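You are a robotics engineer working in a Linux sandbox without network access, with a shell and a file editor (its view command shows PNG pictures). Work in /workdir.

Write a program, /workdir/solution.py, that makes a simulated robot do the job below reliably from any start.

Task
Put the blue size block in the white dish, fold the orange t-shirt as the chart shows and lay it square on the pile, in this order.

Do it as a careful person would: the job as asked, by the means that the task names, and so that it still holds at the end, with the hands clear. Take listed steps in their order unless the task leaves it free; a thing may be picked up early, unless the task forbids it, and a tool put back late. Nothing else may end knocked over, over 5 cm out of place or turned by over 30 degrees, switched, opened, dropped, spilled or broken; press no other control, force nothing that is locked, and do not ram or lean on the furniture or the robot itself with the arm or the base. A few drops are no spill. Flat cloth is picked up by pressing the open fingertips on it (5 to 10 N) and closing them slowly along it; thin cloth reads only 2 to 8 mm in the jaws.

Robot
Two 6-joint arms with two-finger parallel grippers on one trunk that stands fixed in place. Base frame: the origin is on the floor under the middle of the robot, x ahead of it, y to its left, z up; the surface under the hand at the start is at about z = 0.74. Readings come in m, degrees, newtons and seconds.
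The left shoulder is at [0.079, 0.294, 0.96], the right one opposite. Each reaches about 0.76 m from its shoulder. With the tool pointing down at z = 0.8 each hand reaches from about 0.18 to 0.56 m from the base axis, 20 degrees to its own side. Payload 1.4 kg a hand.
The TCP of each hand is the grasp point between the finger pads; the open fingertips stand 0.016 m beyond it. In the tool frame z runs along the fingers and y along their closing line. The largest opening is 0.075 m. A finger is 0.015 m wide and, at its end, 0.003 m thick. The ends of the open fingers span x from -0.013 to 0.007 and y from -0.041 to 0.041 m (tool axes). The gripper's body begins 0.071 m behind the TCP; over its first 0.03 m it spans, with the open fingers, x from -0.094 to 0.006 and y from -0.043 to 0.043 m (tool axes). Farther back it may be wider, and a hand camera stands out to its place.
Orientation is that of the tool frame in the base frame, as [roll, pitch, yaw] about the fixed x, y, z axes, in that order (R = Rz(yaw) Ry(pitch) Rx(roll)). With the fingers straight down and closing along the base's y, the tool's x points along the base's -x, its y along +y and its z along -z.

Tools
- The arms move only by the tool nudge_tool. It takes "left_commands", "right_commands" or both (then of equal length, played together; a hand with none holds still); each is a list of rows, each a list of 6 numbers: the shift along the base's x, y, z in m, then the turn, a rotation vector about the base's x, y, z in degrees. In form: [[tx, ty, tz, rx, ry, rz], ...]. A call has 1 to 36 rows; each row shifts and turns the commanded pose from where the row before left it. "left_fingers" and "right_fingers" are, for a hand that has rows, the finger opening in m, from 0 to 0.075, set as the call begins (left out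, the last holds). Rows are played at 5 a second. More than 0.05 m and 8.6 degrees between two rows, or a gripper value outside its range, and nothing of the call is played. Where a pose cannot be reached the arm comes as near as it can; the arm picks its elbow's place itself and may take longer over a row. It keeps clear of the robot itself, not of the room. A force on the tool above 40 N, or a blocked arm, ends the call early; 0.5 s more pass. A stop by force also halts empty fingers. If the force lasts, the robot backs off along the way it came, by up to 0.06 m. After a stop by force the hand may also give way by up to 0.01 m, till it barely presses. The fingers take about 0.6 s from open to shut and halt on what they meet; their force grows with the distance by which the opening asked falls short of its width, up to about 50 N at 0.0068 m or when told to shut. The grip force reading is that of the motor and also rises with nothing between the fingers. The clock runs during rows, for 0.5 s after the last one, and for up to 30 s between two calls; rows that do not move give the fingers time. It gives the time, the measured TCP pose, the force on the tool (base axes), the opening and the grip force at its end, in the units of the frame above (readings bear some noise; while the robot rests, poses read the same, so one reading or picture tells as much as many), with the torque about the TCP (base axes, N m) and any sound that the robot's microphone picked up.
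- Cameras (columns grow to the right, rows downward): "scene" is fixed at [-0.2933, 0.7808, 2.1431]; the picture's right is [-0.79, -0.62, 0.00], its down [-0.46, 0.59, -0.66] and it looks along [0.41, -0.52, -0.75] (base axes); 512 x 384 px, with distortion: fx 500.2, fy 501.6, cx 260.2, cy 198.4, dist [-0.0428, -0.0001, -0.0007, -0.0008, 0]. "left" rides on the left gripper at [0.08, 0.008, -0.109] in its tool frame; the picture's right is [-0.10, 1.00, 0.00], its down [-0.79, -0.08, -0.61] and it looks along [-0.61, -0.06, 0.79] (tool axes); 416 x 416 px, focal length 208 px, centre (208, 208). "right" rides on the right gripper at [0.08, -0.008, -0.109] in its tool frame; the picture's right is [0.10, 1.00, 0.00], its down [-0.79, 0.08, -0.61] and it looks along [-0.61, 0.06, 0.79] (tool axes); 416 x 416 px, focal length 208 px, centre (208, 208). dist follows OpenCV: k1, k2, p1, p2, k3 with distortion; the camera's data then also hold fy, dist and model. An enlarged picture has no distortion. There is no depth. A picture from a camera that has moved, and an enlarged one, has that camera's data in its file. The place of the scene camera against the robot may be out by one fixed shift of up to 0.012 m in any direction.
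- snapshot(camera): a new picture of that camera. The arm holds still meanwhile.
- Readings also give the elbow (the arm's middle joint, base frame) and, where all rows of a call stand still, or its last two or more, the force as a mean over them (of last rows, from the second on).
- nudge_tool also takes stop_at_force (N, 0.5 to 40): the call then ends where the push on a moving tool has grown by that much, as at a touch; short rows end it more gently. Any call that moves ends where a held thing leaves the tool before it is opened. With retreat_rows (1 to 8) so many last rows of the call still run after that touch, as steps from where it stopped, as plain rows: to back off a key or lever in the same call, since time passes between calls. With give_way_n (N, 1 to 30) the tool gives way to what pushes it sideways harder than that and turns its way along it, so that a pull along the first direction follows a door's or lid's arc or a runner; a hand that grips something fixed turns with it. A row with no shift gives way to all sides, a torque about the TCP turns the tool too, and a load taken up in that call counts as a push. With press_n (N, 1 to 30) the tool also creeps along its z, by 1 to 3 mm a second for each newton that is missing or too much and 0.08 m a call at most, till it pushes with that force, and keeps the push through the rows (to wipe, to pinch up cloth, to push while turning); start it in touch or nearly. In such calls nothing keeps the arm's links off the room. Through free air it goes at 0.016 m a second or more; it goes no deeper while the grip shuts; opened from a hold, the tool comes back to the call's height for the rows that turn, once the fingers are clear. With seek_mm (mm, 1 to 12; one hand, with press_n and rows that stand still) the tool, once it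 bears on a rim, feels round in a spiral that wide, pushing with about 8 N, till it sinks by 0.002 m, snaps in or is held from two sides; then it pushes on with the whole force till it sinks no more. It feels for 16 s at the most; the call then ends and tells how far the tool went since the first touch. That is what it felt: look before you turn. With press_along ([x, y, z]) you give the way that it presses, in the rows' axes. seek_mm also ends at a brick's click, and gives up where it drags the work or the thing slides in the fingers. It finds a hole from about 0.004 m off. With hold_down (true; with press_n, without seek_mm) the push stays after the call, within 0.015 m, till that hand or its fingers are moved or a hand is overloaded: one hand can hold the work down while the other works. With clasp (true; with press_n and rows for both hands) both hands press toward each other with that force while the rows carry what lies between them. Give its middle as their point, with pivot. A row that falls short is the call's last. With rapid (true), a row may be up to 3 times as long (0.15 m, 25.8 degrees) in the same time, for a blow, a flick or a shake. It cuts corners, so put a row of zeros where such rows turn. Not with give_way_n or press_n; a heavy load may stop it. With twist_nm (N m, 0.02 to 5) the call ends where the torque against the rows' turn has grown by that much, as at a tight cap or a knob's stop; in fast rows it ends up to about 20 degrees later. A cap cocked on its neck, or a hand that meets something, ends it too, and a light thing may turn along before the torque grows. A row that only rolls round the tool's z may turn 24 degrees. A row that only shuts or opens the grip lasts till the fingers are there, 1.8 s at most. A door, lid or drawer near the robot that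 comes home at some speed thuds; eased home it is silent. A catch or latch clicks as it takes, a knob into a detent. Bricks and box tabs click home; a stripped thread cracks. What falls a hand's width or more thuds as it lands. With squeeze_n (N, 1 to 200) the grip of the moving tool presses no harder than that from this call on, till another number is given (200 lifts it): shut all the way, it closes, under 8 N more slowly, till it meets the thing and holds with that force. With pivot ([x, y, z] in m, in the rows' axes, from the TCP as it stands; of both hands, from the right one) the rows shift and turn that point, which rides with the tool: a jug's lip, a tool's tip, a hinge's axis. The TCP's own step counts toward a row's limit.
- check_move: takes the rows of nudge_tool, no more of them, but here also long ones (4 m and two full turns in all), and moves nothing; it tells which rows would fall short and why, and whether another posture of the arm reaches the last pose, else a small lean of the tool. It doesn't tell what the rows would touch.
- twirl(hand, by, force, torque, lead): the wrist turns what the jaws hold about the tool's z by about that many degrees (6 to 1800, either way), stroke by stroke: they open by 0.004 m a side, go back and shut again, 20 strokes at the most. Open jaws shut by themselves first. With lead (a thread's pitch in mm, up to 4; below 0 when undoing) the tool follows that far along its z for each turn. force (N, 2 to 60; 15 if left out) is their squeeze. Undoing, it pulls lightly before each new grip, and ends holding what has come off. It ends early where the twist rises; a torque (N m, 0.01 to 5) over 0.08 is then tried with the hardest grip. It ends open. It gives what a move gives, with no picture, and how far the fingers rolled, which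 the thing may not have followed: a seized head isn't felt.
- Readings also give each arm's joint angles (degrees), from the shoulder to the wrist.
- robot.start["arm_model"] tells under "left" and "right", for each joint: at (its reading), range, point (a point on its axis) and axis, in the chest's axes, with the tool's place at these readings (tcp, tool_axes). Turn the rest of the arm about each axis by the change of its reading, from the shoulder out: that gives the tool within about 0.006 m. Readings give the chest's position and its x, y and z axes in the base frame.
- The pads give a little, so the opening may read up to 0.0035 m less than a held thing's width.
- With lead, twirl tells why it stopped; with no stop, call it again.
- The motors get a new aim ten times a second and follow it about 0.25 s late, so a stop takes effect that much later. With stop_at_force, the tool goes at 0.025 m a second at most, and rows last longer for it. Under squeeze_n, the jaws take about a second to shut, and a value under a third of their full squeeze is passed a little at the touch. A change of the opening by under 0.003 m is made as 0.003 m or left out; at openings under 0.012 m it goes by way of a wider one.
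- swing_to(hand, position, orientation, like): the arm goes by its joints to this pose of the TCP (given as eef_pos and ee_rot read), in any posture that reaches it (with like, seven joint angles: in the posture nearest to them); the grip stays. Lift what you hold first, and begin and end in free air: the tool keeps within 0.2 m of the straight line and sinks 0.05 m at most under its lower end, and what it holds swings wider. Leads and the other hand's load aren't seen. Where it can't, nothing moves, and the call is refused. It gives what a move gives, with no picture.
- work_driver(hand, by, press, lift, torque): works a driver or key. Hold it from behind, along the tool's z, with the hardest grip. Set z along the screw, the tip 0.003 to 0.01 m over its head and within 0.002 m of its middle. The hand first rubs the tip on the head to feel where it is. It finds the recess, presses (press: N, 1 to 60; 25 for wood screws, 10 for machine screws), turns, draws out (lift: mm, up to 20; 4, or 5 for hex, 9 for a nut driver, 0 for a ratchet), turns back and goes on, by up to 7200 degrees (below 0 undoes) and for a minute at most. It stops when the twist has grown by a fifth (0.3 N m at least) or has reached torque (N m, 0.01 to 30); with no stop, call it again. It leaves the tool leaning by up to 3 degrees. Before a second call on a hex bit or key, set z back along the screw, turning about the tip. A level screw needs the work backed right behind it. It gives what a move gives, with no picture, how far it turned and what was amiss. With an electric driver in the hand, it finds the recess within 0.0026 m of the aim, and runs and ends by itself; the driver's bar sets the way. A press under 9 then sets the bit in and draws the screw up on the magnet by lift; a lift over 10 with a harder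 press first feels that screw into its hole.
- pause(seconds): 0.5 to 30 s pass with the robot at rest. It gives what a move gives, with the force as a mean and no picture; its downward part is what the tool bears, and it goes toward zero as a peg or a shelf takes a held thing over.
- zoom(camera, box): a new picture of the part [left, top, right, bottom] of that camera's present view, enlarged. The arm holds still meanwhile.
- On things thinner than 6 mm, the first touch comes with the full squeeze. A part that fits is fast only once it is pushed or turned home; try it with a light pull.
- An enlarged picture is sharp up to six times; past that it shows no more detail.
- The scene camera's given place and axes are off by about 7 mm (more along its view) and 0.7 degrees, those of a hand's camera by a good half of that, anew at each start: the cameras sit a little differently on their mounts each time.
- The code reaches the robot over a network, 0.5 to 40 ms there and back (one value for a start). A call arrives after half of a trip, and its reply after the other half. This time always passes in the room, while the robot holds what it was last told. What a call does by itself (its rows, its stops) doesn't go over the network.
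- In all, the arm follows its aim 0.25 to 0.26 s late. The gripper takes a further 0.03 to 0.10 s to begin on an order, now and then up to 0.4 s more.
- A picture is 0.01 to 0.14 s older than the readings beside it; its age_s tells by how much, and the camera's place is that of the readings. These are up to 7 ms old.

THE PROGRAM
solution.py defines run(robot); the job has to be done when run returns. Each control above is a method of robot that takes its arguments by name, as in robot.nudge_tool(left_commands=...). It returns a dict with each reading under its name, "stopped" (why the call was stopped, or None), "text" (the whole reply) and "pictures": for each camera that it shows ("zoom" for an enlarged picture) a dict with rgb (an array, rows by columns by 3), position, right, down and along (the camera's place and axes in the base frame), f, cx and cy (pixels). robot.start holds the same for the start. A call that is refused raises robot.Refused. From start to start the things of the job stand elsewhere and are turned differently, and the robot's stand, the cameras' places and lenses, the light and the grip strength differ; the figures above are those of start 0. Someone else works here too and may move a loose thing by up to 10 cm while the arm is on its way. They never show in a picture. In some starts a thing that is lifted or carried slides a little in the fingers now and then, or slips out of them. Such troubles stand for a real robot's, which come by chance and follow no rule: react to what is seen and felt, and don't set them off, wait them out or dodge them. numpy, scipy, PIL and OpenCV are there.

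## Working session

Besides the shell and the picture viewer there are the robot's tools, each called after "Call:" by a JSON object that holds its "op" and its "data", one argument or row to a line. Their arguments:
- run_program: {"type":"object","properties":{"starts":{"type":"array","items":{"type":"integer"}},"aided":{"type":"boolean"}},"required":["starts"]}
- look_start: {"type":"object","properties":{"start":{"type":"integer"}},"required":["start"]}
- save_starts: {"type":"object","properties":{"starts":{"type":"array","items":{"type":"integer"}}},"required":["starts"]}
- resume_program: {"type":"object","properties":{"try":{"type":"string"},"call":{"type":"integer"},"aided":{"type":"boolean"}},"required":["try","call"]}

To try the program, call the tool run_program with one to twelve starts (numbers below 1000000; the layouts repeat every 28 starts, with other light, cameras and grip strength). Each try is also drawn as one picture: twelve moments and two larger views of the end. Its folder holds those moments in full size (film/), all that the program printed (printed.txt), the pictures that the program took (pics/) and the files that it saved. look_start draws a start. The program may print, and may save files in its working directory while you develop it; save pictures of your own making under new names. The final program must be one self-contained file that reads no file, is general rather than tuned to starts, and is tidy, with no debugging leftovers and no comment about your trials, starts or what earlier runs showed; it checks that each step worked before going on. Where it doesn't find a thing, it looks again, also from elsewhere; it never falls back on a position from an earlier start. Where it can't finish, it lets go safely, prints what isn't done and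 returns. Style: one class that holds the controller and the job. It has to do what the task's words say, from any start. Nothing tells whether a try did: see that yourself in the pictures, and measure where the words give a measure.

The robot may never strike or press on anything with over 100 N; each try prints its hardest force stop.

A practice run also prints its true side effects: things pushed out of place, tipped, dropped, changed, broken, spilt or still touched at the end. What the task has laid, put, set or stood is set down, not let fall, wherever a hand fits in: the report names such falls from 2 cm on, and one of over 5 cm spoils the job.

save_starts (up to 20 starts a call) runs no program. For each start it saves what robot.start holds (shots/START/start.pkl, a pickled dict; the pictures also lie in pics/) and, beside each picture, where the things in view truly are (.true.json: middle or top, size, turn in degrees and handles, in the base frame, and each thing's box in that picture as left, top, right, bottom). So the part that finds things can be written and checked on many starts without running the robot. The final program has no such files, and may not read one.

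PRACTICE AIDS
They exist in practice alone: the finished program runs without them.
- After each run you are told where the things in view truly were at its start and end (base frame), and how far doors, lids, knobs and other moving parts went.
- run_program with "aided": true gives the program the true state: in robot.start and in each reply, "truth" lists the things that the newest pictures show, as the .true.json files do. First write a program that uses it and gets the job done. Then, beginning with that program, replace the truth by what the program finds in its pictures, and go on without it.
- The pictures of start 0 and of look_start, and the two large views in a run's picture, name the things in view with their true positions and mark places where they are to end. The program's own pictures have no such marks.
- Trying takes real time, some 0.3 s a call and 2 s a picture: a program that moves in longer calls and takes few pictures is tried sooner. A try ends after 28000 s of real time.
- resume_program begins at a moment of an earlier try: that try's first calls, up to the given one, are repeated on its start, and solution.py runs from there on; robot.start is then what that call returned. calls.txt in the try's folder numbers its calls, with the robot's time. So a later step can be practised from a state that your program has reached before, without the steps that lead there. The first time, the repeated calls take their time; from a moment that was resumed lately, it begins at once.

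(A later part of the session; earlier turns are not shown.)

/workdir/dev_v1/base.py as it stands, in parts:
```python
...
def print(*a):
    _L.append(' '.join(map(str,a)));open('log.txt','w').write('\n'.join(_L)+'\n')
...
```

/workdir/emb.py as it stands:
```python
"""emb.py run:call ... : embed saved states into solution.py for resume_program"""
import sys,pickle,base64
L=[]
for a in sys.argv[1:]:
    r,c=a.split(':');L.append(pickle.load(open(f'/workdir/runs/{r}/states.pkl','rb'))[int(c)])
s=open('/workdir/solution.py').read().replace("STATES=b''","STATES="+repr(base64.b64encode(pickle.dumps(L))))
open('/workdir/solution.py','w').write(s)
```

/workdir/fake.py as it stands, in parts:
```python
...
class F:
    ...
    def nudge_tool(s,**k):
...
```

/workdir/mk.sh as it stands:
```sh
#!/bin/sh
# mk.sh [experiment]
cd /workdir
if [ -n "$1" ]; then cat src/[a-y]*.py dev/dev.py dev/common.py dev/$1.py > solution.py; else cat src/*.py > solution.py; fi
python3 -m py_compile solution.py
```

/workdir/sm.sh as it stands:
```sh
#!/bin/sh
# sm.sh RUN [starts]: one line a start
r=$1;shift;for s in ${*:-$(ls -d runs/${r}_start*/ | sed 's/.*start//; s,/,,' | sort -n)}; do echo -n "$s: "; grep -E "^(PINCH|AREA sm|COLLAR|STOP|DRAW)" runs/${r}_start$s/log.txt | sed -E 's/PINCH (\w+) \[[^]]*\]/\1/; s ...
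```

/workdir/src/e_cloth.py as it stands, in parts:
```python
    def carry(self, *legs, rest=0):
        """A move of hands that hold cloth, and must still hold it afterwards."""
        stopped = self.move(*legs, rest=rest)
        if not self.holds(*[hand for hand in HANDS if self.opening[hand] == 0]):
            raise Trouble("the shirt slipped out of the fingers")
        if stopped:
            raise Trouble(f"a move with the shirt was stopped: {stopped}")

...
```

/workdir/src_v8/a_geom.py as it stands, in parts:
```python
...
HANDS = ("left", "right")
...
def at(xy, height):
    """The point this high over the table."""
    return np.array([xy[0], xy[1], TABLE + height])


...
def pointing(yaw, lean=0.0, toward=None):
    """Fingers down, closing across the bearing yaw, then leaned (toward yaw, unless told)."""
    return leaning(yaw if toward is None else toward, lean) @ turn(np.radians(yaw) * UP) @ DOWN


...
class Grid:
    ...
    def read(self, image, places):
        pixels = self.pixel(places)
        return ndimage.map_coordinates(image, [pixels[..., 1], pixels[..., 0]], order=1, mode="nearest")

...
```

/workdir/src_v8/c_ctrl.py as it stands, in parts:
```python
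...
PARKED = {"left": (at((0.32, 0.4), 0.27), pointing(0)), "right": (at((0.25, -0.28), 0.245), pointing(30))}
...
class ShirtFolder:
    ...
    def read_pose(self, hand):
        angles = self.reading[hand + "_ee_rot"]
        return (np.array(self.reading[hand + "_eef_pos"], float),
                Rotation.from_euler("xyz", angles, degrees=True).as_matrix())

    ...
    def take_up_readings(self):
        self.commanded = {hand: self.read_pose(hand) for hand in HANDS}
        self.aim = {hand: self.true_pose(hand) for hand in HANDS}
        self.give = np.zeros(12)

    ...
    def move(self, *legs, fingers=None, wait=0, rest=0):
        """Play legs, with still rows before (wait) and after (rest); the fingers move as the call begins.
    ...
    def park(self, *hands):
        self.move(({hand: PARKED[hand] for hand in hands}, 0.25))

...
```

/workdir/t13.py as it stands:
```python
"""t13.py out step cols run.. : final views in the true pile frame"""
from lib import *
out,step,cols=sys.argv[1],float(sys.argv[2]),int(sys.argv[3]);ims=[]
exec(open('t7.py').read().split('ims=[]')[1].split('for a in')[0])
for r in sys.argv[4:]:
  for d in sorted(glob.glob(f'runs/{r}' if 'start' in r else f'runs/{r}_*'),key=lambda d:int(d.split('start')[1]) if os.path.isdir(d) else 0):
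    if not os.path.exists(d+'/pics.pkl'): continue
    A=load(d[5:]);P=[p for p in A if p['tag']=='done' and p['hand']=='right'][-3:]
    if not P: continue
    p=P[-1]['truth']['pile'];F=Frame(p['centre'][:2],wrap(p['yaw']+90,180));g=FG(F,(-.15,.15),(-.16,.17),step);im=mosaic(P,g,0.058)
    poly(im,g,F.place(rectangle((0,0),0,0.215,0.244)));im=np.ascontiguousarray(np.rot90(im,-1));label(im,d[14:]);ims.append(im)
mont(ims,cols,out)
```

Call:
{"op": "run_program", "data": {
  "starts": [140,141,143,144,145,147,149,151,153,155,157,158],
  "aided": true
}}

```text
start 140: the program ran to its end; ended at 327 s after 183 calls; force stops 0; side effects: none; picture: runs/044_start140/film.png
truly, at the start (base frame, m): blue size block middle [0.284, -0.052, 0.791], turned -78.0 degrees; white dish top [0.57, -0.211, 0.744], turned -86.0 degrees; orange t-shirt middle [0.4, 0.198, 0.762], its own corners (two of the hem, then the upper outer ends) [[0.355, 0.185, 0.746], [0.371, 0.196, 0.741], [0.457, 0.143, 0.741], [0.287, 0.295, 0.743]], the middle of its top edge [0.463, 0.262, 0.742], 21% lying open; folded orange t-shirt middle [0.319, -0.051, 0.771], turned -83.0 degrees; folded orange t-shirt middle [0.331, -0.041, 0.75], turned -85.0 degrees; white dish middle [0.57, -0.211, 0.751], turned -86.0 degrees
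truly, at the end (base frame, m): blue size block middle [0.567, -0.207, 0.754], turned -88.0 degrees; white dish top [0.57, -0.211, 0.744], turned -86.0 degrees; orange t-shirt middle [0.313, -0.049, 0.797], its own corners (two of the hem, then the upper outer ends) [[0.408, -0.006, 0.796], [0.428, -0.083, 0.787], [0.356, -0.032, 0.79], [0.358, 0.006, 0.794]], the middle of its top edge [0.443, -0.035, 0.781], 27% lying open; folded orange t-shirt middle [0.319, -0.051, 0.771], turned -83.0 degrees; folded orange t-shirt middle [0.331, -0.041, 0.75], turned -85.0 degrees; yellow cloth middle [0.379, 0.712, 0.755], its own corners [[0.458, 0.796, 0.743], [0.441, 0.756, 0.743], [0.29, 0.641, 0.743], [0.302, 0.802, 0.743]], 39% lying open; white dish middle [0.57, -0.211, 0.751], turned -86.0 degrees

start 141: the program ran to its end; ended at 298 s after 175 calls; force stops 0; side effects: none; picture: runs/044_start141/film.png
truly, at the start (base frame, m): blue size block middle [0.288, -0.155, 0.791], turned -68.0 degrees; white dish top [0.55, -0.18, 0.744], turned -90.0 degrees; orange t-shirt middle [0.417, 0.228, 0.762], its own corners (two of the hem, then the upper outer ends) [[0.369, 0.227, 0.746], [0.388, 0.233, 0.741], [0.457, 0.159, 0.741], [0.332, 0.35, 0.744]], the middle of its top edge [0.494, 0.273, 0.742], 21% lying open; folded orange t-shirt middle [0.322, -0.149, 0.771], turned -73.0 degrees; folded orange t-shirt middle [0.331, -0.136, 0.75], turned -76.0 degrees; white dish middle [0.55, -0.18, 0.751], turned -90.0 degrees; folding chart middle [0.718, -0.077, 0.873], turned -91.0 degrees
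truly, at the end (base frame, m): blue size block middle [0.549, -0.179, 0.754], turned -89.0 degrees; white dish top [0.55, -0.18, 0.744], turned -90.0 degrees; orange t-shirt middle [0.31, -0.157, 0.795], its own corners (two of the hem, then the upper outer ends) [[0.369, -0.081, 0.789], [0.442, -0.185, 0.79], [0.33, -0.12, 0.786], [0.347, -0.075, 0.802]], the middle of its top edge [0.437, -0.127, 0.783], 29% lying open; folded orange t-shirt middle [0.322, -0.149, 0.771], turned -73.0 degrees; folded orange t-shirt middle [0.331, -0.136, 0.75], turned -76.0 degrees; white dish middle [0.55, -0.18, 0.751], turned -90.0 degrees; yellow cloth middle [0.378, 0.719, 0.757], its own corners [[0.458, 0.797, 0.743], [0.441, 0.756, 0.743], [0.286, 0.663, 0.743], [0.302, 0.802, 0.743]], 35% lying open
Not done: lay it on the pile (the shirt does not lie square and face up on the pile).

start 143: the program ran to its end; ended at 313 s after 180 calls; force stops 0; side effects: none; picture: runs/044_start143/film.png
truly, at the start (base frame, m): blue size block middle [0.323, -0.114, 0.791], turned -70.0 degrees; white dish top [0.587, -0.16, 0.744], turned -79.0 degrees; orange t-shirt middle [0.353, 0.188, 0.762], its own corners (two of the hem, then the upper outer ends) [[0.307, 0.199, 0.746], [0.327, 0.201, 0.741], [0.376, 0.112, 0.741], [0.301, 0.327, 0.743]], the middle of its top edge [0.439, 0.214, 0.742], 21% lying open; folded orange t-shirt middle [0.357, -0.109, 0.771], turned -75.0 degrees; folded orange t-shirt middle [0.367, -0.096, 0.75], turned -78.0 degrees; white dish middle [0.587, -0.16, 0.751], turned -79.0 degrees
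truly, at the end (base frame, m): blue size block middle [0.584, -0.162, 0.754], turned -79.0 degrees; white dish top [0.587, -0.16, 0.744], turned -79.0 degrees; orange t-shirt middle [0.346, -0.115, 0.798], its own corners (two of the hem, then the upper outer ends) [[0.428, -0.061, 0.795], [0.459, -0.122, 0.785], [0.368, -0.083, 0.818], [0.386, -0.067, 0.802]], the middle of its top edge [0.469, -0.077, 0.782], 26% lying open; folded orange t-shirt middle [0.357, -0.109, 0.771], turned -75.0 degrees; folded orange t-shirt middle [0.367, -0.096, 0.75], turned -78.0 degrees; white dish middle [0.587, -0.16, 0.751], turned -79.0 degrees

start 144: the program ran to its end; ended at 93 s after 58 calls; force stops 0; side effects: none; picture: runs/044_start144/film.png
truly, at the start (base frame, m): blue size block middle [0.293, -0.258, 0.791], turned -72.0 degrees; white dish top [0.56, -0.222, 0.744], turned -91.0 degrees; orange t-shirt middle [0.365, 0.081, 0.762], its own corners (two of the hem, then the upper outer ends) [[0.321, 0.098, 0.746], [0.341, 0.097, 0.741], [0.378, 0.002, 0.741], [0.332, 0.226, 0.743]], the middle of its top edge [0.454, 0.095, 0.742], 21% lying open; folded orange t-shirt middle [0.327, -0.253, 0.771], turned -77.0 degrees; folded orange t-shirt middle [0.338, -0.24, 0.75], turned -79.0 degrees; white dish middle [0.56, -0.222, 0.751], turned -91.0 degrees; folding chart middle [0.733, -0.221, 0.873], turned -93.0 degrees
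truly, at the end (base frame, m): blue size block middle [0.558, -0.22, 0.754], turned -90.0 degrees; white dish top [0.56, -0.222, 0.744], turned -91.0 degrees; orange t-shirt middle [0.346, 0.072, 0.766], its own corners (two of the hem, then the upper outer ends) [[0.371, 0.098, 0.746], [0.304, -0.012, 0.741], [0.454, 0.013, 0.741], [0.306, 0.214, 0.741]], the middle of its top edge [0.358, 0.15, 0.754], 22% lying open; folded orange t-shirt middle [0.327, -0.253, 0.771], turned -77.0 degrees; folded orange t-shirt middle [0.338, -0.24, 0.75], turned -79.0 degrees; yellow cloth middle [0.378, 0.619, 0.757], its own corners [[0.458, 0.697, 0.743], [0.441, 0.656, 0.743], [0.286, 0.563, 0.743], [0.302, 0.702, 0.743]], 35% lying open; white dish middle [0.56, -0.222, 0.751], turned -91.0 degrees
Not done: fold the shirt, lay it on the pile (the controller broke the call off; the robot may have moved).

start 145: the program ran to its end; ended at 329 s after 187 calls; force stops 0; side effects: none; picture: runs/044_start145/film.png
truly, at the start (base frame, m): blue size block middle [0.279, -0.148, 0.791], turned -89.0 degrees; white dish top [0.54, -0.167, 0.744], turned -98.0 degrees; orange t-shirt middle [0.307, 0.169, 0.762], its own corners (two of the hem, then the upper outer ends) [[0.26, 0.161, 0.746], [0.278, 0.171, 0.741], [0.358, 0.107, 0.741], [0.206, 0.278, 0.743]], the middle of its top edge [0.376, 0.226, 0.742], 21% lying open; folded orange t-shirt middle [0.313, -0.154, 0.771], turned -94.0 degrees; folded orange t-shirt middle [0.323, -0.154, 0.75], turned -96.0 degrees; white dish middle [0.54, -0.167, 0.751], turned -98.0 degrees; folding chart middle [0.723, -0.01, 0.873], turned -90.0 degrees
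truly, at the end (base frame, m): blue size block middle [0.54, -0.167, 0.754], turned -98.0 degrees; white dish top [0.54, -0.167, 0.744], turned -98.0 degrees; orange t-shirt middle [0.311, -0.159, 0.796], its own corners (two of the hem, then the upper outer ends) [[0.411, -0.116, 0.786], [0.399, -0.222, 0.787], [0.352, -0.128, 0.807], [0.354, -0.182, 0.792]], the middle of its top edge [0.44, -0.159, 0.772], 29% lying open; folded orange t-shirt middle [0.313, -0.154, 0.771], turned -94.0 degrees; folded orange t-shirt middle [0.323, -0.154, 0.75], turned -96.0 degrees; yellow cloth middle [0.378, 0.719, 0.757], its own corners [[0.458, 0.797, 0.743], [0.441, 0.756, 0.743], [0.286, 0.663, 0.743], [0.302, 0.802, 0.743]], 35% lying open; white dish middle [0.54, -0.167, 0.751], turned -98.0 degrees

start 147: the program ran to its end; ended at 324 s after 178 calls; force stops 0; side effects: none; picture: runs/044_start147/film.png
truly, at the start (base frame, m): blue size block middle [0.348, -0.192, 0.791], turned -85.0 degrees; white dish top [0.622, -0.335, 0.744], turned -112.0 degrees; orange t-shirt middle [0.416, 0.055, 0.762], its own corners (two of the hem, then the upper outer ends) [[0.369, 0.053, 0.746], [0.387, 0.06, 0.741], [0.457, -0.014, 0.741], [0.33, 0.176, 0.744]], the middle of its top edge [0.492, 0.101, 0.742], 21% lying open; folded orange t-shirt middle [0.383, -0.195, 0.771], turned -90.0 degrees; folded orange t-shirt middle [0.392, -0.191, 0.75], turned -92.0 degrees; white dish middle [0.622, -0.335, 0.751], turned -112.0 degrees
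truly, at the end (base frame, m): blue size block middle [0.62, -0.333, 0.754], turned -113.0 degrees; white dish top [0.622, -0.335, 0.744], turned -112.0 degrees; orange t-shirt middle [0.377, -0.192, 0.796], its own corners (two of the hem, then the upper outer ends) [[0.465, -0.16, 0.8], [0.479, -0.243, 0.789], [0.409, -0.168, 0.79], [0.429, -0.134, 0.796]], the middle of its top edge [0.506, -0.191, 0.776], 29% lying open; folded orange t-shirt middle [0.383, -0.195, 0.771], turned -90.0 degrees; folded orange t-shirt middle [0.392, -0.191, 0.75], turned -92.0 degrees; white dish middle [0.622, -0.335, 0.751], turned -112.0 degrees

start 149: the program ran to its end; ended at 350 s after 198 calls; force stops 0; side effects: none; picture: runs/044_start149/film.png
truly, at the start (base frame, m): blue size block middle [0.365, -0.237, 0.791], turned -83.0 degrees; white dish top [0.626, -0.211, 0.744], turned -81.0 degrees; orange t-shirt middle [0.509, 0.138, 0.762], its own corners (two of the hem, then the upper outer ends) [[0.462, 0.133, 0.746], [0.48, 0.141, 0.741], [0.556, 0.074, 0.741], [0.413, 0.252, 0.744]], the middle of its top edge [0.581, 0.191, 0.742], 21% lying open; folded orange t-shirt middle [0.399, -0.239, 0.771], turned -88.0 degrees; folded orange t-shirt middle [0.408, -0.234, 0.75], turned -91.0 degrees; white dish middle [0.626, -0.211, 0.751], turned -81.0 degrees
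truly, at the end (base frame, m): blue size block middle [0.624, -0.209, 0.754], turned -82.0 degrees; white dish top [0.626, -0.211, 0.744], turned -81.0 degrees; orange t-shirt middle [0.394, -0.243, 0.799], its own corners (two of the hem, then the upper outer ends) [[0.5, -0.171, 0.783], [0.477, -0.255, 0.797], [0.409, -0.248, 0.805], [0.448, -0.232, 0.787]], the middle of its top edge [0.525, -0.251, 0.777], 28% lying open; folded orange t-shirt middle [0.399, -0.239, 0.771], turned -88.0 degrees; folded orange t-shirt middle [0.408, -0.234, 0.75], turned -91.0 degrees; white dish middle [0.626, -0.211, 0.751], turned -81.0 degrees

start 151: the program ran to its end; ended at 321 s after 177 calls; force stops 0; side effects: none; picture: runs/044_start151/film.png
truly, at the start (base frame, m): blue size block middle [0.346, -0.208, 0.791], turned -54.0 degrees; white dish top [0.608, -0.232, 0.744], turned -96.0 degrees; orange t-shirt middle [0.44, 0.139, 0.762], its own corners (two of the hem, then the upper outer ends) [[0.396, 0.122, 0.746], [0.412, 0.134, 0.741], [0.503, 0.09, 0.741], [0.318, 0.224, 0.743]], the middle of its top edge [0.496, 0.209, 0.742], 21% lying open; folded orange t-shirt middle [0.378, -0.193, 0.771], turned -59.0 degrees; folded orange t-shirt middle [0.383, -0.184, 0.75], turned -61.0 degrees; white dish middle [0.608, -0.232, 0.751], turned -96.0 degrees
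truly, at the end (base frame, m): blue size block middle [0.605, -0.224, 0.754], turned -96.0 degrees; white dish top [0.608, -0.232, 0.744], turned -96.0 degrees; orange t-shirt middle [0.361, -0.194, 0.795], its own corners (two of the hem, then the upper outer ends) [[0.431, -0.108, 0.788], [0.494, -0.178, 0.787], [0.373, -0.171, 0.787], [0.374, -0.108, 0.794]], the middle of its top edge [0.479, -0.139, 0.79], 29% lying open; folded orange t-shirt middle [0.378, -0.193, 0.771], turned -59.0 degrees; folded orange t-shirt middle [0.383, -0.184, 0.75], turned -61.0 degrees; white dish middle [0.608, -0.232, 0.751], turned -96.0 degrees

start 153: the program ran to its end; ended at 328 s after 183 calls; force stops 0; side effects: none; picture: runs/044_start153/film.png
truly, at the start (base frame, m): blue size block middle [0.273, -0.178, 0.791], turned -76.0 degrees; white dish top [0.546, -0.32, 0.744], turned -111.0 degrees; orange t-shirt middle [0.404, 0.058, 0.762], its own corners (two of the hem, then the upper outer ends) [[0.357, 0.066, 0.746], [0.377, 0.069, 0.741], [0.431, -0.017, 0.741], [0.345, 0.194, 0.743]], the middle of its top edge [0.488, 0.088, 0.742], 21% lying open; folded orange t-shirt middle [0.308, -0.176, 0.771], turned -80.0 degrees; folded orange t-shirt middle [0.319, -0.164, 0.75], turned -83.0 degrees; white dish middle [0.546, -0.32, 0.751], turned -111.0 degrees; folding chart middle [0.722, -0.146, 0.873], turned -89.0 degrees
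truly, at the end (base frame, m): blue size block middle [0.544, -0.321, 0.754], turned -112.0 degrees; white dish top [0.546, -0.32, 0.744], turned -111.0 degrees; orange t-shirt middle [0.299, -0.174, 0.798], its own corners (two of the hem, then the upper outer ends) [[0.386, -0.128, 0.799], [0.408, -0.187, 0.784], [0.333, -0.167, 0.792], [0.325, -0.13, 0.802]], the middle of its top edge [0.429, -0.15, 0.779], 26% lying open; folded orange t-shirt middle [0.308, -0.176, 0.771], turned -80.0 degrees; folded orange t-shirt middle [0.319, -0.164, 0.75], turned -83.0 degrees; white dish middle [0.546, -0.32, 0.751], turned -111.0 degrees

start 155: the program ran to its end; ended at 326 s after 186 calls; force stops 0; side effects: none; picture: runs/044_start155/film.png
truly, at the start (base frame, m): blue size block middle [0.344, -0.218, 0.791], turned -73.0 degrees; white dish top [0.6, -0.28, 0.744], turned -90.0 degrees; orange t-shirt middle [0.347, 0.112, 0.762], its own corners (two of the hem, then the upper outer ends) [[0.3, 0.11, 0.746], [0.318, 0.116, 0.741], [0.389, 0.044, 0.741], [0.26, 0.232, 0.744]], the middle of its top edge [0.423, 0.159, 0.742], 21% lying open; folded orange t-shirt middle [0.378, -0.214, 0.771], turned -77.0 degrees; folded orange t-shirt middle [0.389, -0.201, 0.75], turned -80.0 degrees; white dish middle [0.6, -0.28, 0.751], turned -90.0 degrees
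truly, at the end (base frame, m): blue size block middle [0.601, -0.278, 0.754], turned -89.0 degrees; white dish top [0.6, -0.28, 0.744], turned -90.0 degrees; orange t-shirt middle [0.378, -0.221, 0.795], its own corners (two of the hem, then the upper outer ends) [[0.464, -0.151, 0.79], [0.468, -0.223, 0.792], [0.44, -0.185, 0.796], [0.417, -0.198, 0.787]], the middle of its top edge [0.503, -0.198, 0.776], 28% lying open; folded orange t-shirt middle [0.378, -0.214, 0.771], turned -77.0 degrees; folded orange t-shirt middle [0.389, -0.201, 0.75], turned -80.0 degrees; white dish middle [0.6, -0.28, 0.751], turned -90.0 degrees

start 157: the program ran to its end; ended at 305 s after 176 calls; force stops 0; side effects: none; picture: runs/044_start157/film.png
truly, at the start (base frame, m): blue size block middle [0.333, -0.216, 0.791], turned -101.0 degrees; white dish top [0.593, -0.245, 0.744], turned -91.0 degrees; orange t-shirt middle [0.348, 0.181, 0.762], its own corners (two of the hem, then the upper outer ends) [[0.301, 0.179, 0.746], [0.319, 0.186, 0.741], [0.39, 0.112, 0.741], [0.262, 0.301, 0.744]], the middle of its top edge [0.424, 0.227, 0.742], 21% lying open; folded orange t-shirt middle [0.365, -0.229, 0.771], turned -106.0 degrees; folded orange t-shirt middle [0.375, -0.23, 0.75], turned -108.0 degrees; white dish middle [0.593, -0.245, 0.751], turned -91.0 degrees
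truly, at the end (base frame, m): blue size block middle [0.595, -0.24, 0.754], turned -93.0 degrees; white dish top [0.593, -0.245, 0.744], turned -91.0 degrees; orange t-shirt middle [0.362, -0.223, 0.795], its own corners (two of the hem, then the upper outer ends) [[0.461, -0.222, 0.79], [0.452, -0.286, 0.787], [0.389, -0.21, 0.802], [0.438, -0.223, 0.792]], the middle of its top edge [0.486, -0.263, 0.775], 27% lying open; folded orange t-shirt middle [0.365, -0.229, 0.771], turned -106.0 degrees; folded orange t-shirt middle [0.375, -0.23, 0.75], turned -108.0 degrees; yellow cloth middle [0.428, 0.664, 0.756], its own corners [[0.508, 0.746, 0.743], [0.492, 0.706, 0.743], [0.34, 0.601, 0.743], [0.352, 0.752, 0.743]], 38% lying open; white dish middle [0.593, -0.245, 0.751], turned -91.0 degrees; orange dusting brush middle [0.237, 0.785, 0.782], turned -90.0 degrees

start 158: the program ran to its end; ended at 336 s after 190 calls; force stops 0; side effects: none; picture: runs/044_start158/film.png
truly, at the start (base frame, m): blue size block middle [0.427, -0.051, 0.791], turned -102.0 degrees; white dish top [0.7, -0.203, 0.744], turned -91.0 degrees; orange t-shirt middle [0.532, 0.274, 0.762], its own corners (two of the hem, then the upper outer ends) [[0.489, 0.256, 0.746], [0.504, 0.269, 0.741], [0.595, 0.225, 0.741], [0.409, 0.358, 0.743]], the middle of its top edge [0.587, 0.345, 0.742], 21% lying open; folded orange t-shirt middle [0.459, -0.064, 0.771], turned -106.0 degrees; folded orange t-shirt middle [0.469, -0.064, 0.75], turned -109.0 degrees
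truly, at the end (base frame, m): blue size block middle [0.698, -0.2, 0.754], turned -89.0 degrees; white dish top [0.7, -0.203, 0.744], turned -91.0 degrees; orange t-shirt middle [0.448, -0.072, 0.798], its own corners (two of the hem, then the upper outer ends) [[0.565, -0.016, 0.787], [0.519, -0.148, 0.783], [0.45, -0.081, 0.801], [0.534, -0.045, 0.798]], the middle of its top edge [0.569, -0.14, 0.774], 28% lying open; folded orange t-shirt middle [0.459, -0.064, 0.771], turned -106.0 degrees; folded orange t-shirt middle [0.469, -0.064, 0.75], turned -109.0 degrees; white dish middle [0.7, -0.203, 0.751], turned -91.0 degrees
```

```bash
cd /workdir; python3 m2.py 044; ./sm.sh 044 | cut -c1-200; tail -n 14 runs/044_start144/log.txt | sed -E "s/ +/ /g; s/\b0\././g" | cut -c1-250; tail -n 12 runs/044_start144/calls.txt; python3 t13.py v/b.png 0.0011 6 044
```

```text
start140 mid [-3, -6] N [-1, 125] out [-7, -16] [-9, -22] [-25, -7] [-4, -19] top 820 len 0.248 l4/7.3 r8/5.9
start141 mid [4, -14] N [13, 116] out [-24, 2] [13, -15] [-17, -22] [-3, -6] top 826 len 0.255 l5/5.2 r8/6.8
start143 mid [3, -12] N [-2, 116] out [-13, -9] [-7, -15] [-41, 1] [0, -18] top 825 len 0.251 l4/6.7 r9/6.7
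start144 not done
start145 mid [5, -2] N [-4, 127] out [-10, -17] [8, -27] [-11, -3] [0, -5] top 820 len 0.254 l8/6.9 r8/6.7
start147 mid [-3, -6] N [-4, 123] out [-6, -7] [-5, -9] [0, -9] [-8, -4] top 820 len 0.254 l5/7.4 r6/7.0
start149 mid [4, -5] N [16, 126] out [-15, -14] [-17, -13] [-41, -1] [1, -13] top 827 len 0.247 l4/3.8 l5/4.3 r6/6.5
start151 mid [-8, -15] N [6, 114] out [0, -3] [-8, -8] [-10, -22] [4, -40] top 822 len 0.26 l6/6.6 r6/6.6
start153 mid [-4, -9] N [-5, 124] out [-16, -27] [-7, -16] [-29, -1] [-9, -12] top 828 len 0.244 l7/8.6 r8/6.4
start155 mid [7, -2] N [13, 125] out [-12, -21] [-9, -20] [-27, -3] [7, -11] top 819 len 0.243 l6/7.0 r6/6.9
start157 mid [-5, -5] N [-1, 126] out [-7, -7] [-10, -22] [-14, 2] [-16, -7] top 818 len 0.251 l6/6.4 r6/6.6
start158 mid [11, -8] N [43, 127] out [-11, -22] [-3, -21] [-49, 9] [7, -8] top 829 len 0.251 l5/6.6 r10/6.3
140: sh 3.2,DRAW,sh 2.4,H1 2.4,A.16,A.165,flat 3.5 4.2,one 5.3 3.5,st 3.5,st 3.8, [.24 .25] .245,pk 7.3,pk 5.9,
141: sh 4.4,DRAW,sh 2.8,H1 2.0,A.168,A.169,flat 3.2 2.4,one 4.4 1.6,st 3.2,st 4.0, [.236 .231] .234,pk 5.2,pk 6.8,
143: sh 4.4,DRAW,sh 3.4,H1 2.5,A.159,A.169,flat 2.9 4.0,one 4.2 2.5,st 4.6,st 3.4, [.244 .249] .248,pk 6.7,pk 6.7,
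144: sh 2.9,DRAW,STOP letgo out of reach,
145: sh 5.0,DRAW,sh 1.9,sh 2.9,H1 2.9,A.158,A.157,flat 2.5 3.4,one 3.5 2.2,st 3.3,st 3.5, [.245 .241] .241,pk 6.9,pk 6.7,
147: sh 4.1,DRAW,sh 3.0,H1 2.6,A.165,A.166,flat 2.6 3.3,one 3.7 3.0,st 3.7,st 3.3, [.241 .24 ] .242,pk 7.4,pk 7.0,
149: sh 2.8,DRAW,DRAW,DRAW,sh 5.0,H1 1.9,A.138,A.159,flat 4.0 2.5,one 3.2 2.0,st 3.2,st 4.0, [.259 .265] .254,pk 3.8,pk 4.3,pk 6.5,
151: sh 3.4,DRAW,sh 3.0,H1 1.8,A.164,A.169,flat 2.4 3.0,one 5.4 2.4,st 3.4,st 4.8, [.242 .25 ] .244,pk 6.6,pk 6.6,
153: sh 4.3,DRAW,sh 3.5,H1 1.8,A.161,A.169,flat 2.7 3.4,one 4.0 2.4,st 5.1,st 3.5, [.249 .26 ] .256,pk 8.6,pk 6.4,
155: sh 3.0,DRAW,DRAW,sh 4.2,H1 2.9,A.15,A.161,flat 2.9 4.8,one 4.2 2.6,st 4.0,st 3.2, [.253 .263] .261,pk 7.0,pk 6.9,
157: sh 3.1,DRAW,sh 2.4,H1 2.2,A.164,A.165,flat 3.3 3.1,one 3.3 2.9,st 4.4,st 4.0, [.241 .237] .239,pk 6.4,pk 6.6,STOP pk out of reach,
158: sh 3.2,DRAW,sh 3.2,H1 1.8,A.163,A.168,flat 3.2 4.2,one 4.2 3.5,st 4.6,st 5.3, [.225 .22 ] .216,pk 6.6,pk 6.3,
#44 t64.3 rt183 block | l [.321 .401 1.008] e[ 1 0 -2] gap75.0 y-0 l2 t1 | r [ .531 -.216 .904] e[0 0 2] gap74.8 y-11 l26 t-0 
#46 t70.0 rt199 shake | l [.321 .4 1.008] e[ 1 0 -2] gap75.0 y-0 l2 t1 | r [ .251 -.279 .985] e[2 1 0] gap74.8 y30 l-0 t-0 
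#47 t72.0 rt202 S1 | l [.332 .158 .904] e[-1 0 1] gap75.0 y-40 l-10 t-0 | r [ .251 -.279 .985] e[2 1 0] gap74.8 y30 l0 t-0 
#49 t75.8 rt232 shake | l [.326 .196 .742] e[0 0 9] gap35.0 y-40 l0 t0 | r [ .251 -.279 .985] e[1 1 0] gap74.8 y30 l0 t-0 
#50 t77.2 rt278 shake | l [.326 .195 .742] e[ 0 -1 7] gap2.9 y-40 l-0 t0 | r [ .251 -.279 .985] e[1 1 0] gap74.8 y30 l0 t-0 
PINCH shake [.035 .007] l 2.9 y-40 l-0 t0 F7
DRAW
TROUBLE Refused: the controller broke the call off; the robot may have moved
STOP letgo out of reach
#53 t86.9 rt963 letgo | l [.326 .193 .807] e[ 0 -2 2] gap2.6 y-39 l1 t-1 | r [ .251 -.279 .985] e[0 0 0] gap74.8 y30 l0 t-0 
#54 t88.6 rt1036 letgo | l [.325 .193 .748] e[-1 -3 6] gap2.6 y-39 l1 t-1 | r [ .251 -.279 .985] e[0 0 0] gap74.8 y30 l0 t-0 
#55 t91.0 rt1094 letgo | l [.326 .195 .835] e[-1 -1 2] gap74.8 y-40 l0 t-1 | r [ .251 -.278 1.073] e[-1 1 -2] gap74.8 y30 l21 t-9 
#56 t92.9 rt1096 letgo | l [.322 .398 1.013] e[ 2 -1 2] gap74.8 y0 l3 t1 | r [ .249 -.279 .987] e[-1 1 2] gap74.8 y30 l0 t-1 
 end truth [[.371, .098, .746], [.304, -.012, .741], [.454, .013, .741], [.306, .214, .741], [.358, .15, .754]] .22 .822
46 70.0 s nudge_tool
47 72.0 s nudge_tool
48 72.0 s snapshot
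49 75.8 s nudge_tool
50 77.2 s nudge_tool
51 83.5 s nudge_tool
52 86.9 s nudge_tool
53 88.6 s nudge_tool
54 91.0 s nudge_tool
55 92.9 s nudge_tool
56 93.0 s snapshot
57 93.0 s zoom
```

View /workdir/v/b.png

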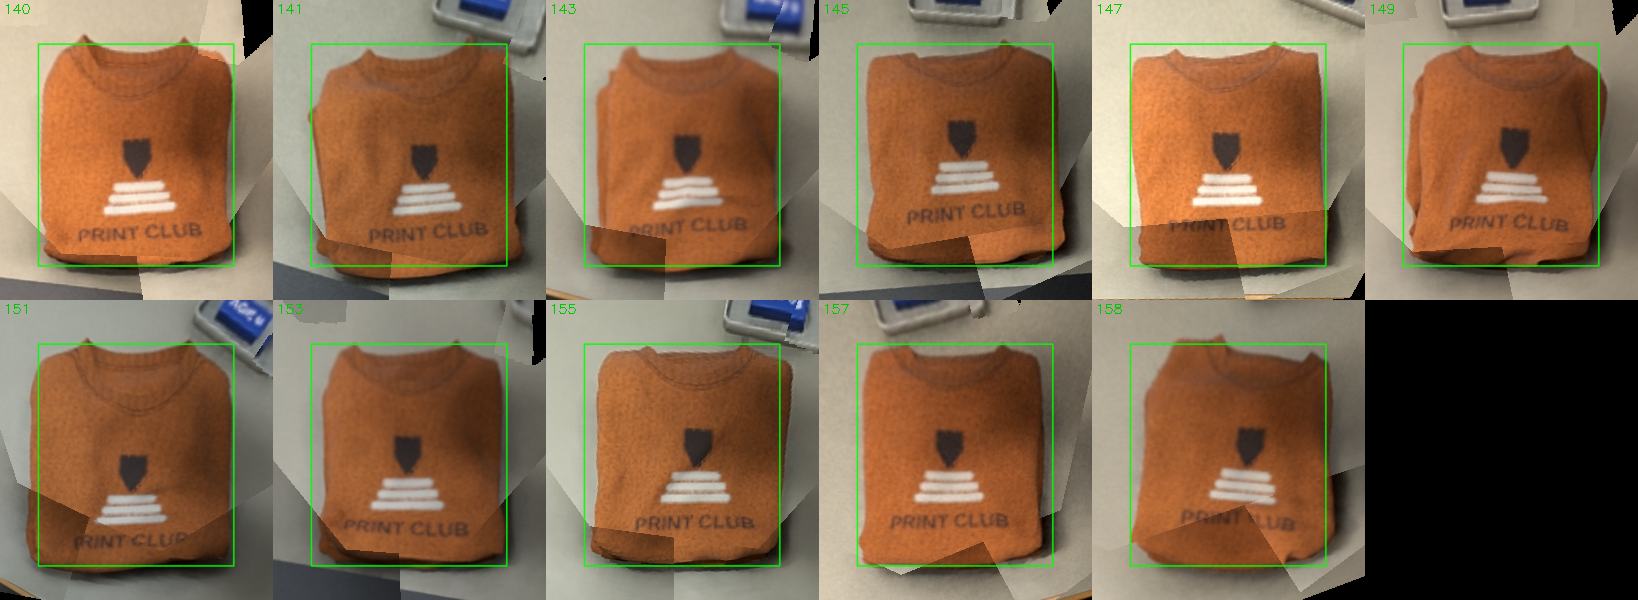

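```bash
cd /workdir && for d in runs/044_start*; do echo -n "$d "; grep -B2 -A2 -m1 "^DRAW" $d/log.txt | grep -oE "^#[0-9]+ t[0-9.]+ rt[0-9]+" | tr '\n' ' '; echo; done; python3 - <<'E'
import glob,re
L=[]
for f in glob.glob('/workdir/runs/0[34][0-9]_start*/log.txt'):
    R=[(int(m[1]),float(m[2]),int(m[3]),m[4]) for m in re.finditer(r'^#(\d+) t([\d.]+) rt(\d+) (\S*)',open(f).read(),re.M)]
    for a,b in zip(R,R[1:]): L.append((b[2]-a[2],b[0]-a[0],round(b[1]-a[1],1),b[3],f[14:-8]))
for l in sorted(L)[::-1][:12]: print(l)
E
grep -l "broke the call" runs/*/printed.txt runs/*/log.txt; cat runs/044_start144/printed.txt; ls runs/044_start144/film
```

```text
runs/044_start140 #52 t77.8 rt266 #53 t85.2 rt505 #54 t91.1 rt669 
runs/044_start141 #48 t70.9 rt237 #49 t77.5 rt432 #50 t83.1 rt611 
runs/044_start143 #50 t76.2 rt240 #51 t83.2 rt422 #52 t88.6 rt563 
runs/044_start144 #50 t77.2 rt278 
runs/044_start145 #49 t75.2 rt287 #50 t81.7 rt454 #51 t87.6 rt608 
runs/044_start147 #49 t80.0 rt352 #50 t87.4 rt557 #51 t93.2 rt724 
runs/044_start149 #49 t74.5 rt245 #50 t81.3 rt414 #51 t87.0 rt564 
runs/044_start151 #50 t77.2 rt247 #51 t83.9 rt396 #52 t89.5 rt531 
runs/044_start153 #50 t77.4 rt243 #51 t85.4 rt429 #52 t90.8 rt563 
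runs/044_start155 #49 t74.2 rt269 #51 t82.9 rt473 #52 t88.4 rt629 
runs/044_start157 #48 t74.1 rt259 #49 t80.8 rt452 #50 t86.7 rt607 
runs/044_start158 #54 t81.0 rt254 #55 t88.7 rt424 #56 t94.0 rt564 
(685, 3, 9.7, 'letgo', '044_start144')
(398, 2, 10.9, 'shake', '031_start19')
(327, 2, 9.6, 'shake', '034_start90')
(292, 1, 7.2, 'shake', '031_start29')
(269, 2, 8.0, 'shake', '039_start131')
(263, 2, 8.8, 'shake', '034_start85')
(248, 2, 10.0, 'shake', '034_start86')
(246, 1, 6.9, 'shake', '031_start17')
(243, 1, 7.9, 'shake', '034_start92')
(239, 1, 7.4, 'shake', '044_start140')
(236, 1, 7.2, 'shake', '031_start14')
(228, 1, 8.1, 'shake', '031_start16')
runs/044_start144/printed.txt
runs/044_start144/log.txt
Not done: fold the shirt, lay it on the pile (the controller broke the call off; the robot may have moved).
00_0s.png
01_6s.png
02_18s.png
03_34s.png
04_41s.png
05_52s.png
06_59s.png
07_70s.png
08_76s.png
09_83s.png
10_93s.png
11_93s.png
```

View /workdir/runs/044_start144/film.png

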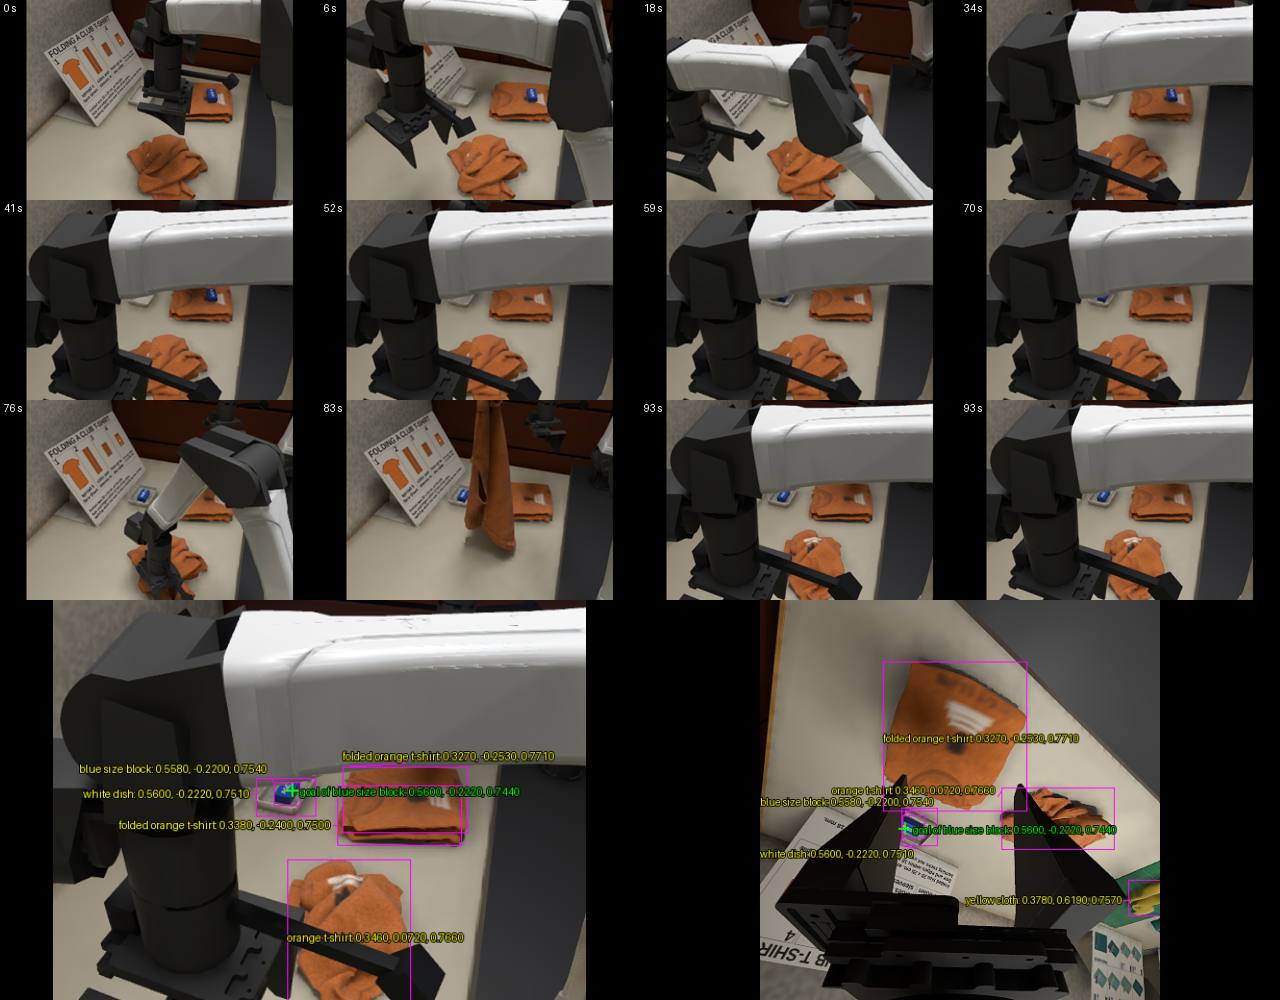

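```bash
cd /workdir && cat > dev/e25.py <<'E'

class Exp(Com):
    def go(s):
        s.tag='shake';t=time.time()
        try:
            first=at(s.aim["left"][0], 0.135)
            def left(dy, height):
                return {"left": (at((max(0.38, s.edge + 0.14), s.hem_y + dy), height), pointing(0))}, 0.25
            s.carry(({"left": (first, pointing(0)), "right": PARKED["right"]}, 0.25), left(0, 0.535), left(-0.1, 0.595), rest=5)
            print('fine',time.time()-t,s.reading['time'])
        except s.robot.Refused as e:
            print('refused',e,time.time()-t)
            r=s.robot.pause(seconds=0.5);print(r['text'][:600])
E
./mk.sh e25 && python3 emb.py 044_start144:50
```

```text
(no output)
```

Call:
{"op": "resume_program", "data": {
  "try": "044_start144",
  "call": 50,
  "aided": true
}}

```text
start 144: the program ran to its end; ended at 78 s after 1 calls; force stops 1, the hardest at 40 N; side effects: club tee is still touched; picture: runs/045_start144/film.png
truly, at the start (base frame, m): blue size block middle [0.293, -0.258, 0.791], turned -72.0 degrees; white dish top [0.56, -0.222, 0.744], turned -91.0 degrees; orange t-shirt middle [0.365, 0.081, 0.762], its own corners (two of the hem, then the upper outer ends) [[0.321, 0.098, 0.746], [0.341, 0.097, 0.741], [0.378, 0.002, 0.741], [0.332, 0.226, 0.743]], the middle of its top edge [0.454, 0.095, 0.742], 21% lying open; folded orange t-shirt middle [0.327, -0.253, 0.771], turned -77.0 degrees; folded orange t-shirt middle [0.338, -0.24, 0.75], turned -79.0 degrees; white dish middle [0.56, -0.222, 0.751], turned -91.0 degrees; folding chart middle [0.733, -0.221, 0.873], turned -93.0 degrees
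truly, at the end (base frame, m): blue size block middle [0.558, -0.22, 0.754], turned -90.0 degrees; white dish top [0.56, -0.222, 0.744], turned -91.0 degrees; orange t-shirt middle [0.365, 0.084, 0.763], its own corners (two of the hem, then the upper outer ends) [[0.321, 0.099, 0.746], [0.341, 0.098, 0.741], [0.378, 0.002, 0.741], [0.312, 0.21, 0.751]], the middle of its top edge [0.454, 0.096, 0.742], 21% lying open; folded orange t-shirt middle [0.327, -0.253, 0.771], turned -77.0 degrees; folded orange t-shirt middle [0.338, -0.24, 0.75], turned -79.0 degrees; white dish middle [0.56, -0.222, 0.751], turned -91.0 degrees; yellow cloth middle [0.378, 0.619, 0.757], its own corners [[0.458, 0.697, 0.743], [0.441, 0.656, 0.743], [0.286, 0.563, 0.743], [0.302, 0.702, 0.743]], 35% lying open
<run_path>.Trouble: a move with the shirt was stopped: stopped in row 3 (left hand): the force on the tool passed its limit at 40 N (the readings are
```

```bash
cd /workdir && cat > dev/e25.py <<'E'

class Exp(Com):
    def err(s,name):
        print(name,[((s.read_pose(h)[0]-s.commanded[h][0])*1000).round().astype(int).tolist() for h in HANDS])
    def top(s):
        s.move(({"left":(at((0.38,0.1),0.4),pointing(0)),'right':PARKED['right']},0.25),({"left":(at((0.38,-0.08),0.595),pointing(0))},0.25),rest=3);s.err('top')
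    def go(s):
        s.hem_y=0.02
        s.park(*HANDS);s.move(rest=2);s.err('park')
        s.top();s.take_up_readings()
        s.park(*HANDS);s.move(rest=2);s.err('park, no resync')
        for h in HANDS:
            s.reading=s.robot.swing_to(hand=h,position=s.reading[h+'_eef_pos'],orientation=s.reading[h+'_ee_rot'],like=s.reading[h+'_joint angles'])
        s.take_up_readings();s.move(rest=2);s.err('after swing')
        s.top();R=s.reading
        for h in HANDS:
            try:
                s.reading=s.robot.swing_to(hand=h,position=R[h+'_eef_pos'],orientation=R[h+'_ee_rot'],like=R[h+'_joint angles']);print(s.reading['text'][:150].replace('\n',' '),np.array(s.reading[h+'_eef_pos'])-R[h+'_eef_pos'])
            except s.robot.Refused as e: print('refused',e)
        s.reading=R;s.take_up_readings()
        s.park(*HANDS);s.move(rest=2);s.err('park, swing resync')
        s.top()
        s.reading=s.robot.nudge_tool(left_commands=[[0,0,-0.005,0,0,0]]*3,right_commands=[[0,0,0.005,0,0,0]]*3,stop_at_force=0.5);print(s.reading['stopped'])
        s.take_up_readings()
        s.park(*HANDS);s.move(rest=2);s.err('park, stop resync')
E
./mk.sh e25
```

```text
(no output)
```

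Call:
{"op": "run_program", "data": {
  "starts": [144],
  "aided": true
}}

```text
start 144: the program ran to its end; ended at 40 s after 17 calls; force stops 0; side effects: none; picture: runs/046_start144/film.png
truly, at the start (base frame, m): blue size block middle [0.293, -0.258, 0.791], turned -72.0 degrees; white dish top [0.56, -0.222, 0.744], turned -91.0 degrees; orange t-shirt middle [0.365, 0.081, 0.762], its own corners (two of the hem, then the upper outer ends) [[0.321, 0.098, 0.746], [0.341, 0.097, 0.741], [0.378, 0.002, 0.741], [0.332, 0.226, 0.743]], the middle of its top edge [0.454, 0.095, 0.742], 21% lying open; folded orange t-shirt middle [0.327, -0.253, 0.771], turned -77.0 degrees; folded orange t-shirt middle [0.338, -0.24, 0.75], turned -79.0 degrees; white dish middle [0.56, -0.222, 0.751], turned -91.0 degrees; folding chart middle [0.733, -0.221, 0.873], turned -93.0 degrees
truly, at the end (base frame, m): blue size block middle [0.293, -0.258, 0.791], turned -72.0 degrees; white dish top [0.56, -0.222, 0.744], turned -91.0 degrees; orange t-shirt middle [0.365, 0.081, 0.762], its own corners (two of the hem, then the upper outer ends) [[0.321, 0.098, 0.746], [0.341, 0.097, 0.741], [0.378, 0.002, 0.741], [0.332, 0.226, 0.743]], the middle of its top edge [0.454, 0.095, 0.742], 21% lying open; folded orange t-shirt middle [0.327, -0.253, 0.771], turned -77.0 degrees; folded orange t-shirt middle [0.338, -0.24, 0.75], turned -79.0 degrees; yellow cloth middle [0.378, 0.619, 0.757], its own corners [[0.458, 0.697, 0.743], [0.441, 0.656, 0.743], [0.286, 0.563, 0.743], [0.302, 0.702, 0.743]], 35% lying open; white dish middle [0.56, -0.222, 0.751], turned -91.0 degrees
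park [[1, 0, 0], [1, 2, -1]]
top [[0, 2, 1], [1, 1, -1]]
park, no resync [[-2, -4, 1], [0, 0, -1]]
after swing [[0, 0, 0], [0, 0, 0]]
top [[0, 1, 0], [0, 0, -1]]
time: 22.3 left_eef_pos: [0.3706, -0.0658, 1.3386] left_ee_rot: [-105.2, 6.6, -145.2] left_wrist_force: [1.0, 0.0, 2.4] left_wrist_torque: [0.03, 0.01 [ 0.  0. -0.]
time: 23.1 left_eef_pos: [0.3707, -0.0658, 1.3384] left_ee_rot: [-105.2, 6.6, -145.2] left_wrist_force: [0.7, -0.7, 1.8] left_wrist_torque: [0.03, 0.0 [0. 0. 0.]
park, swing resync [[2, -2, 1], [0, 0, -1]]
top [[1, 2, -1], [0, 0, -1]]
stopped in row 2 (left hand): the force on the tool changed by as much as was asked; the commanded pose now lies on the row's line, as far along as the tool got
park, stop resync [[-1, -5, 2], [0, 0, 0]]
```

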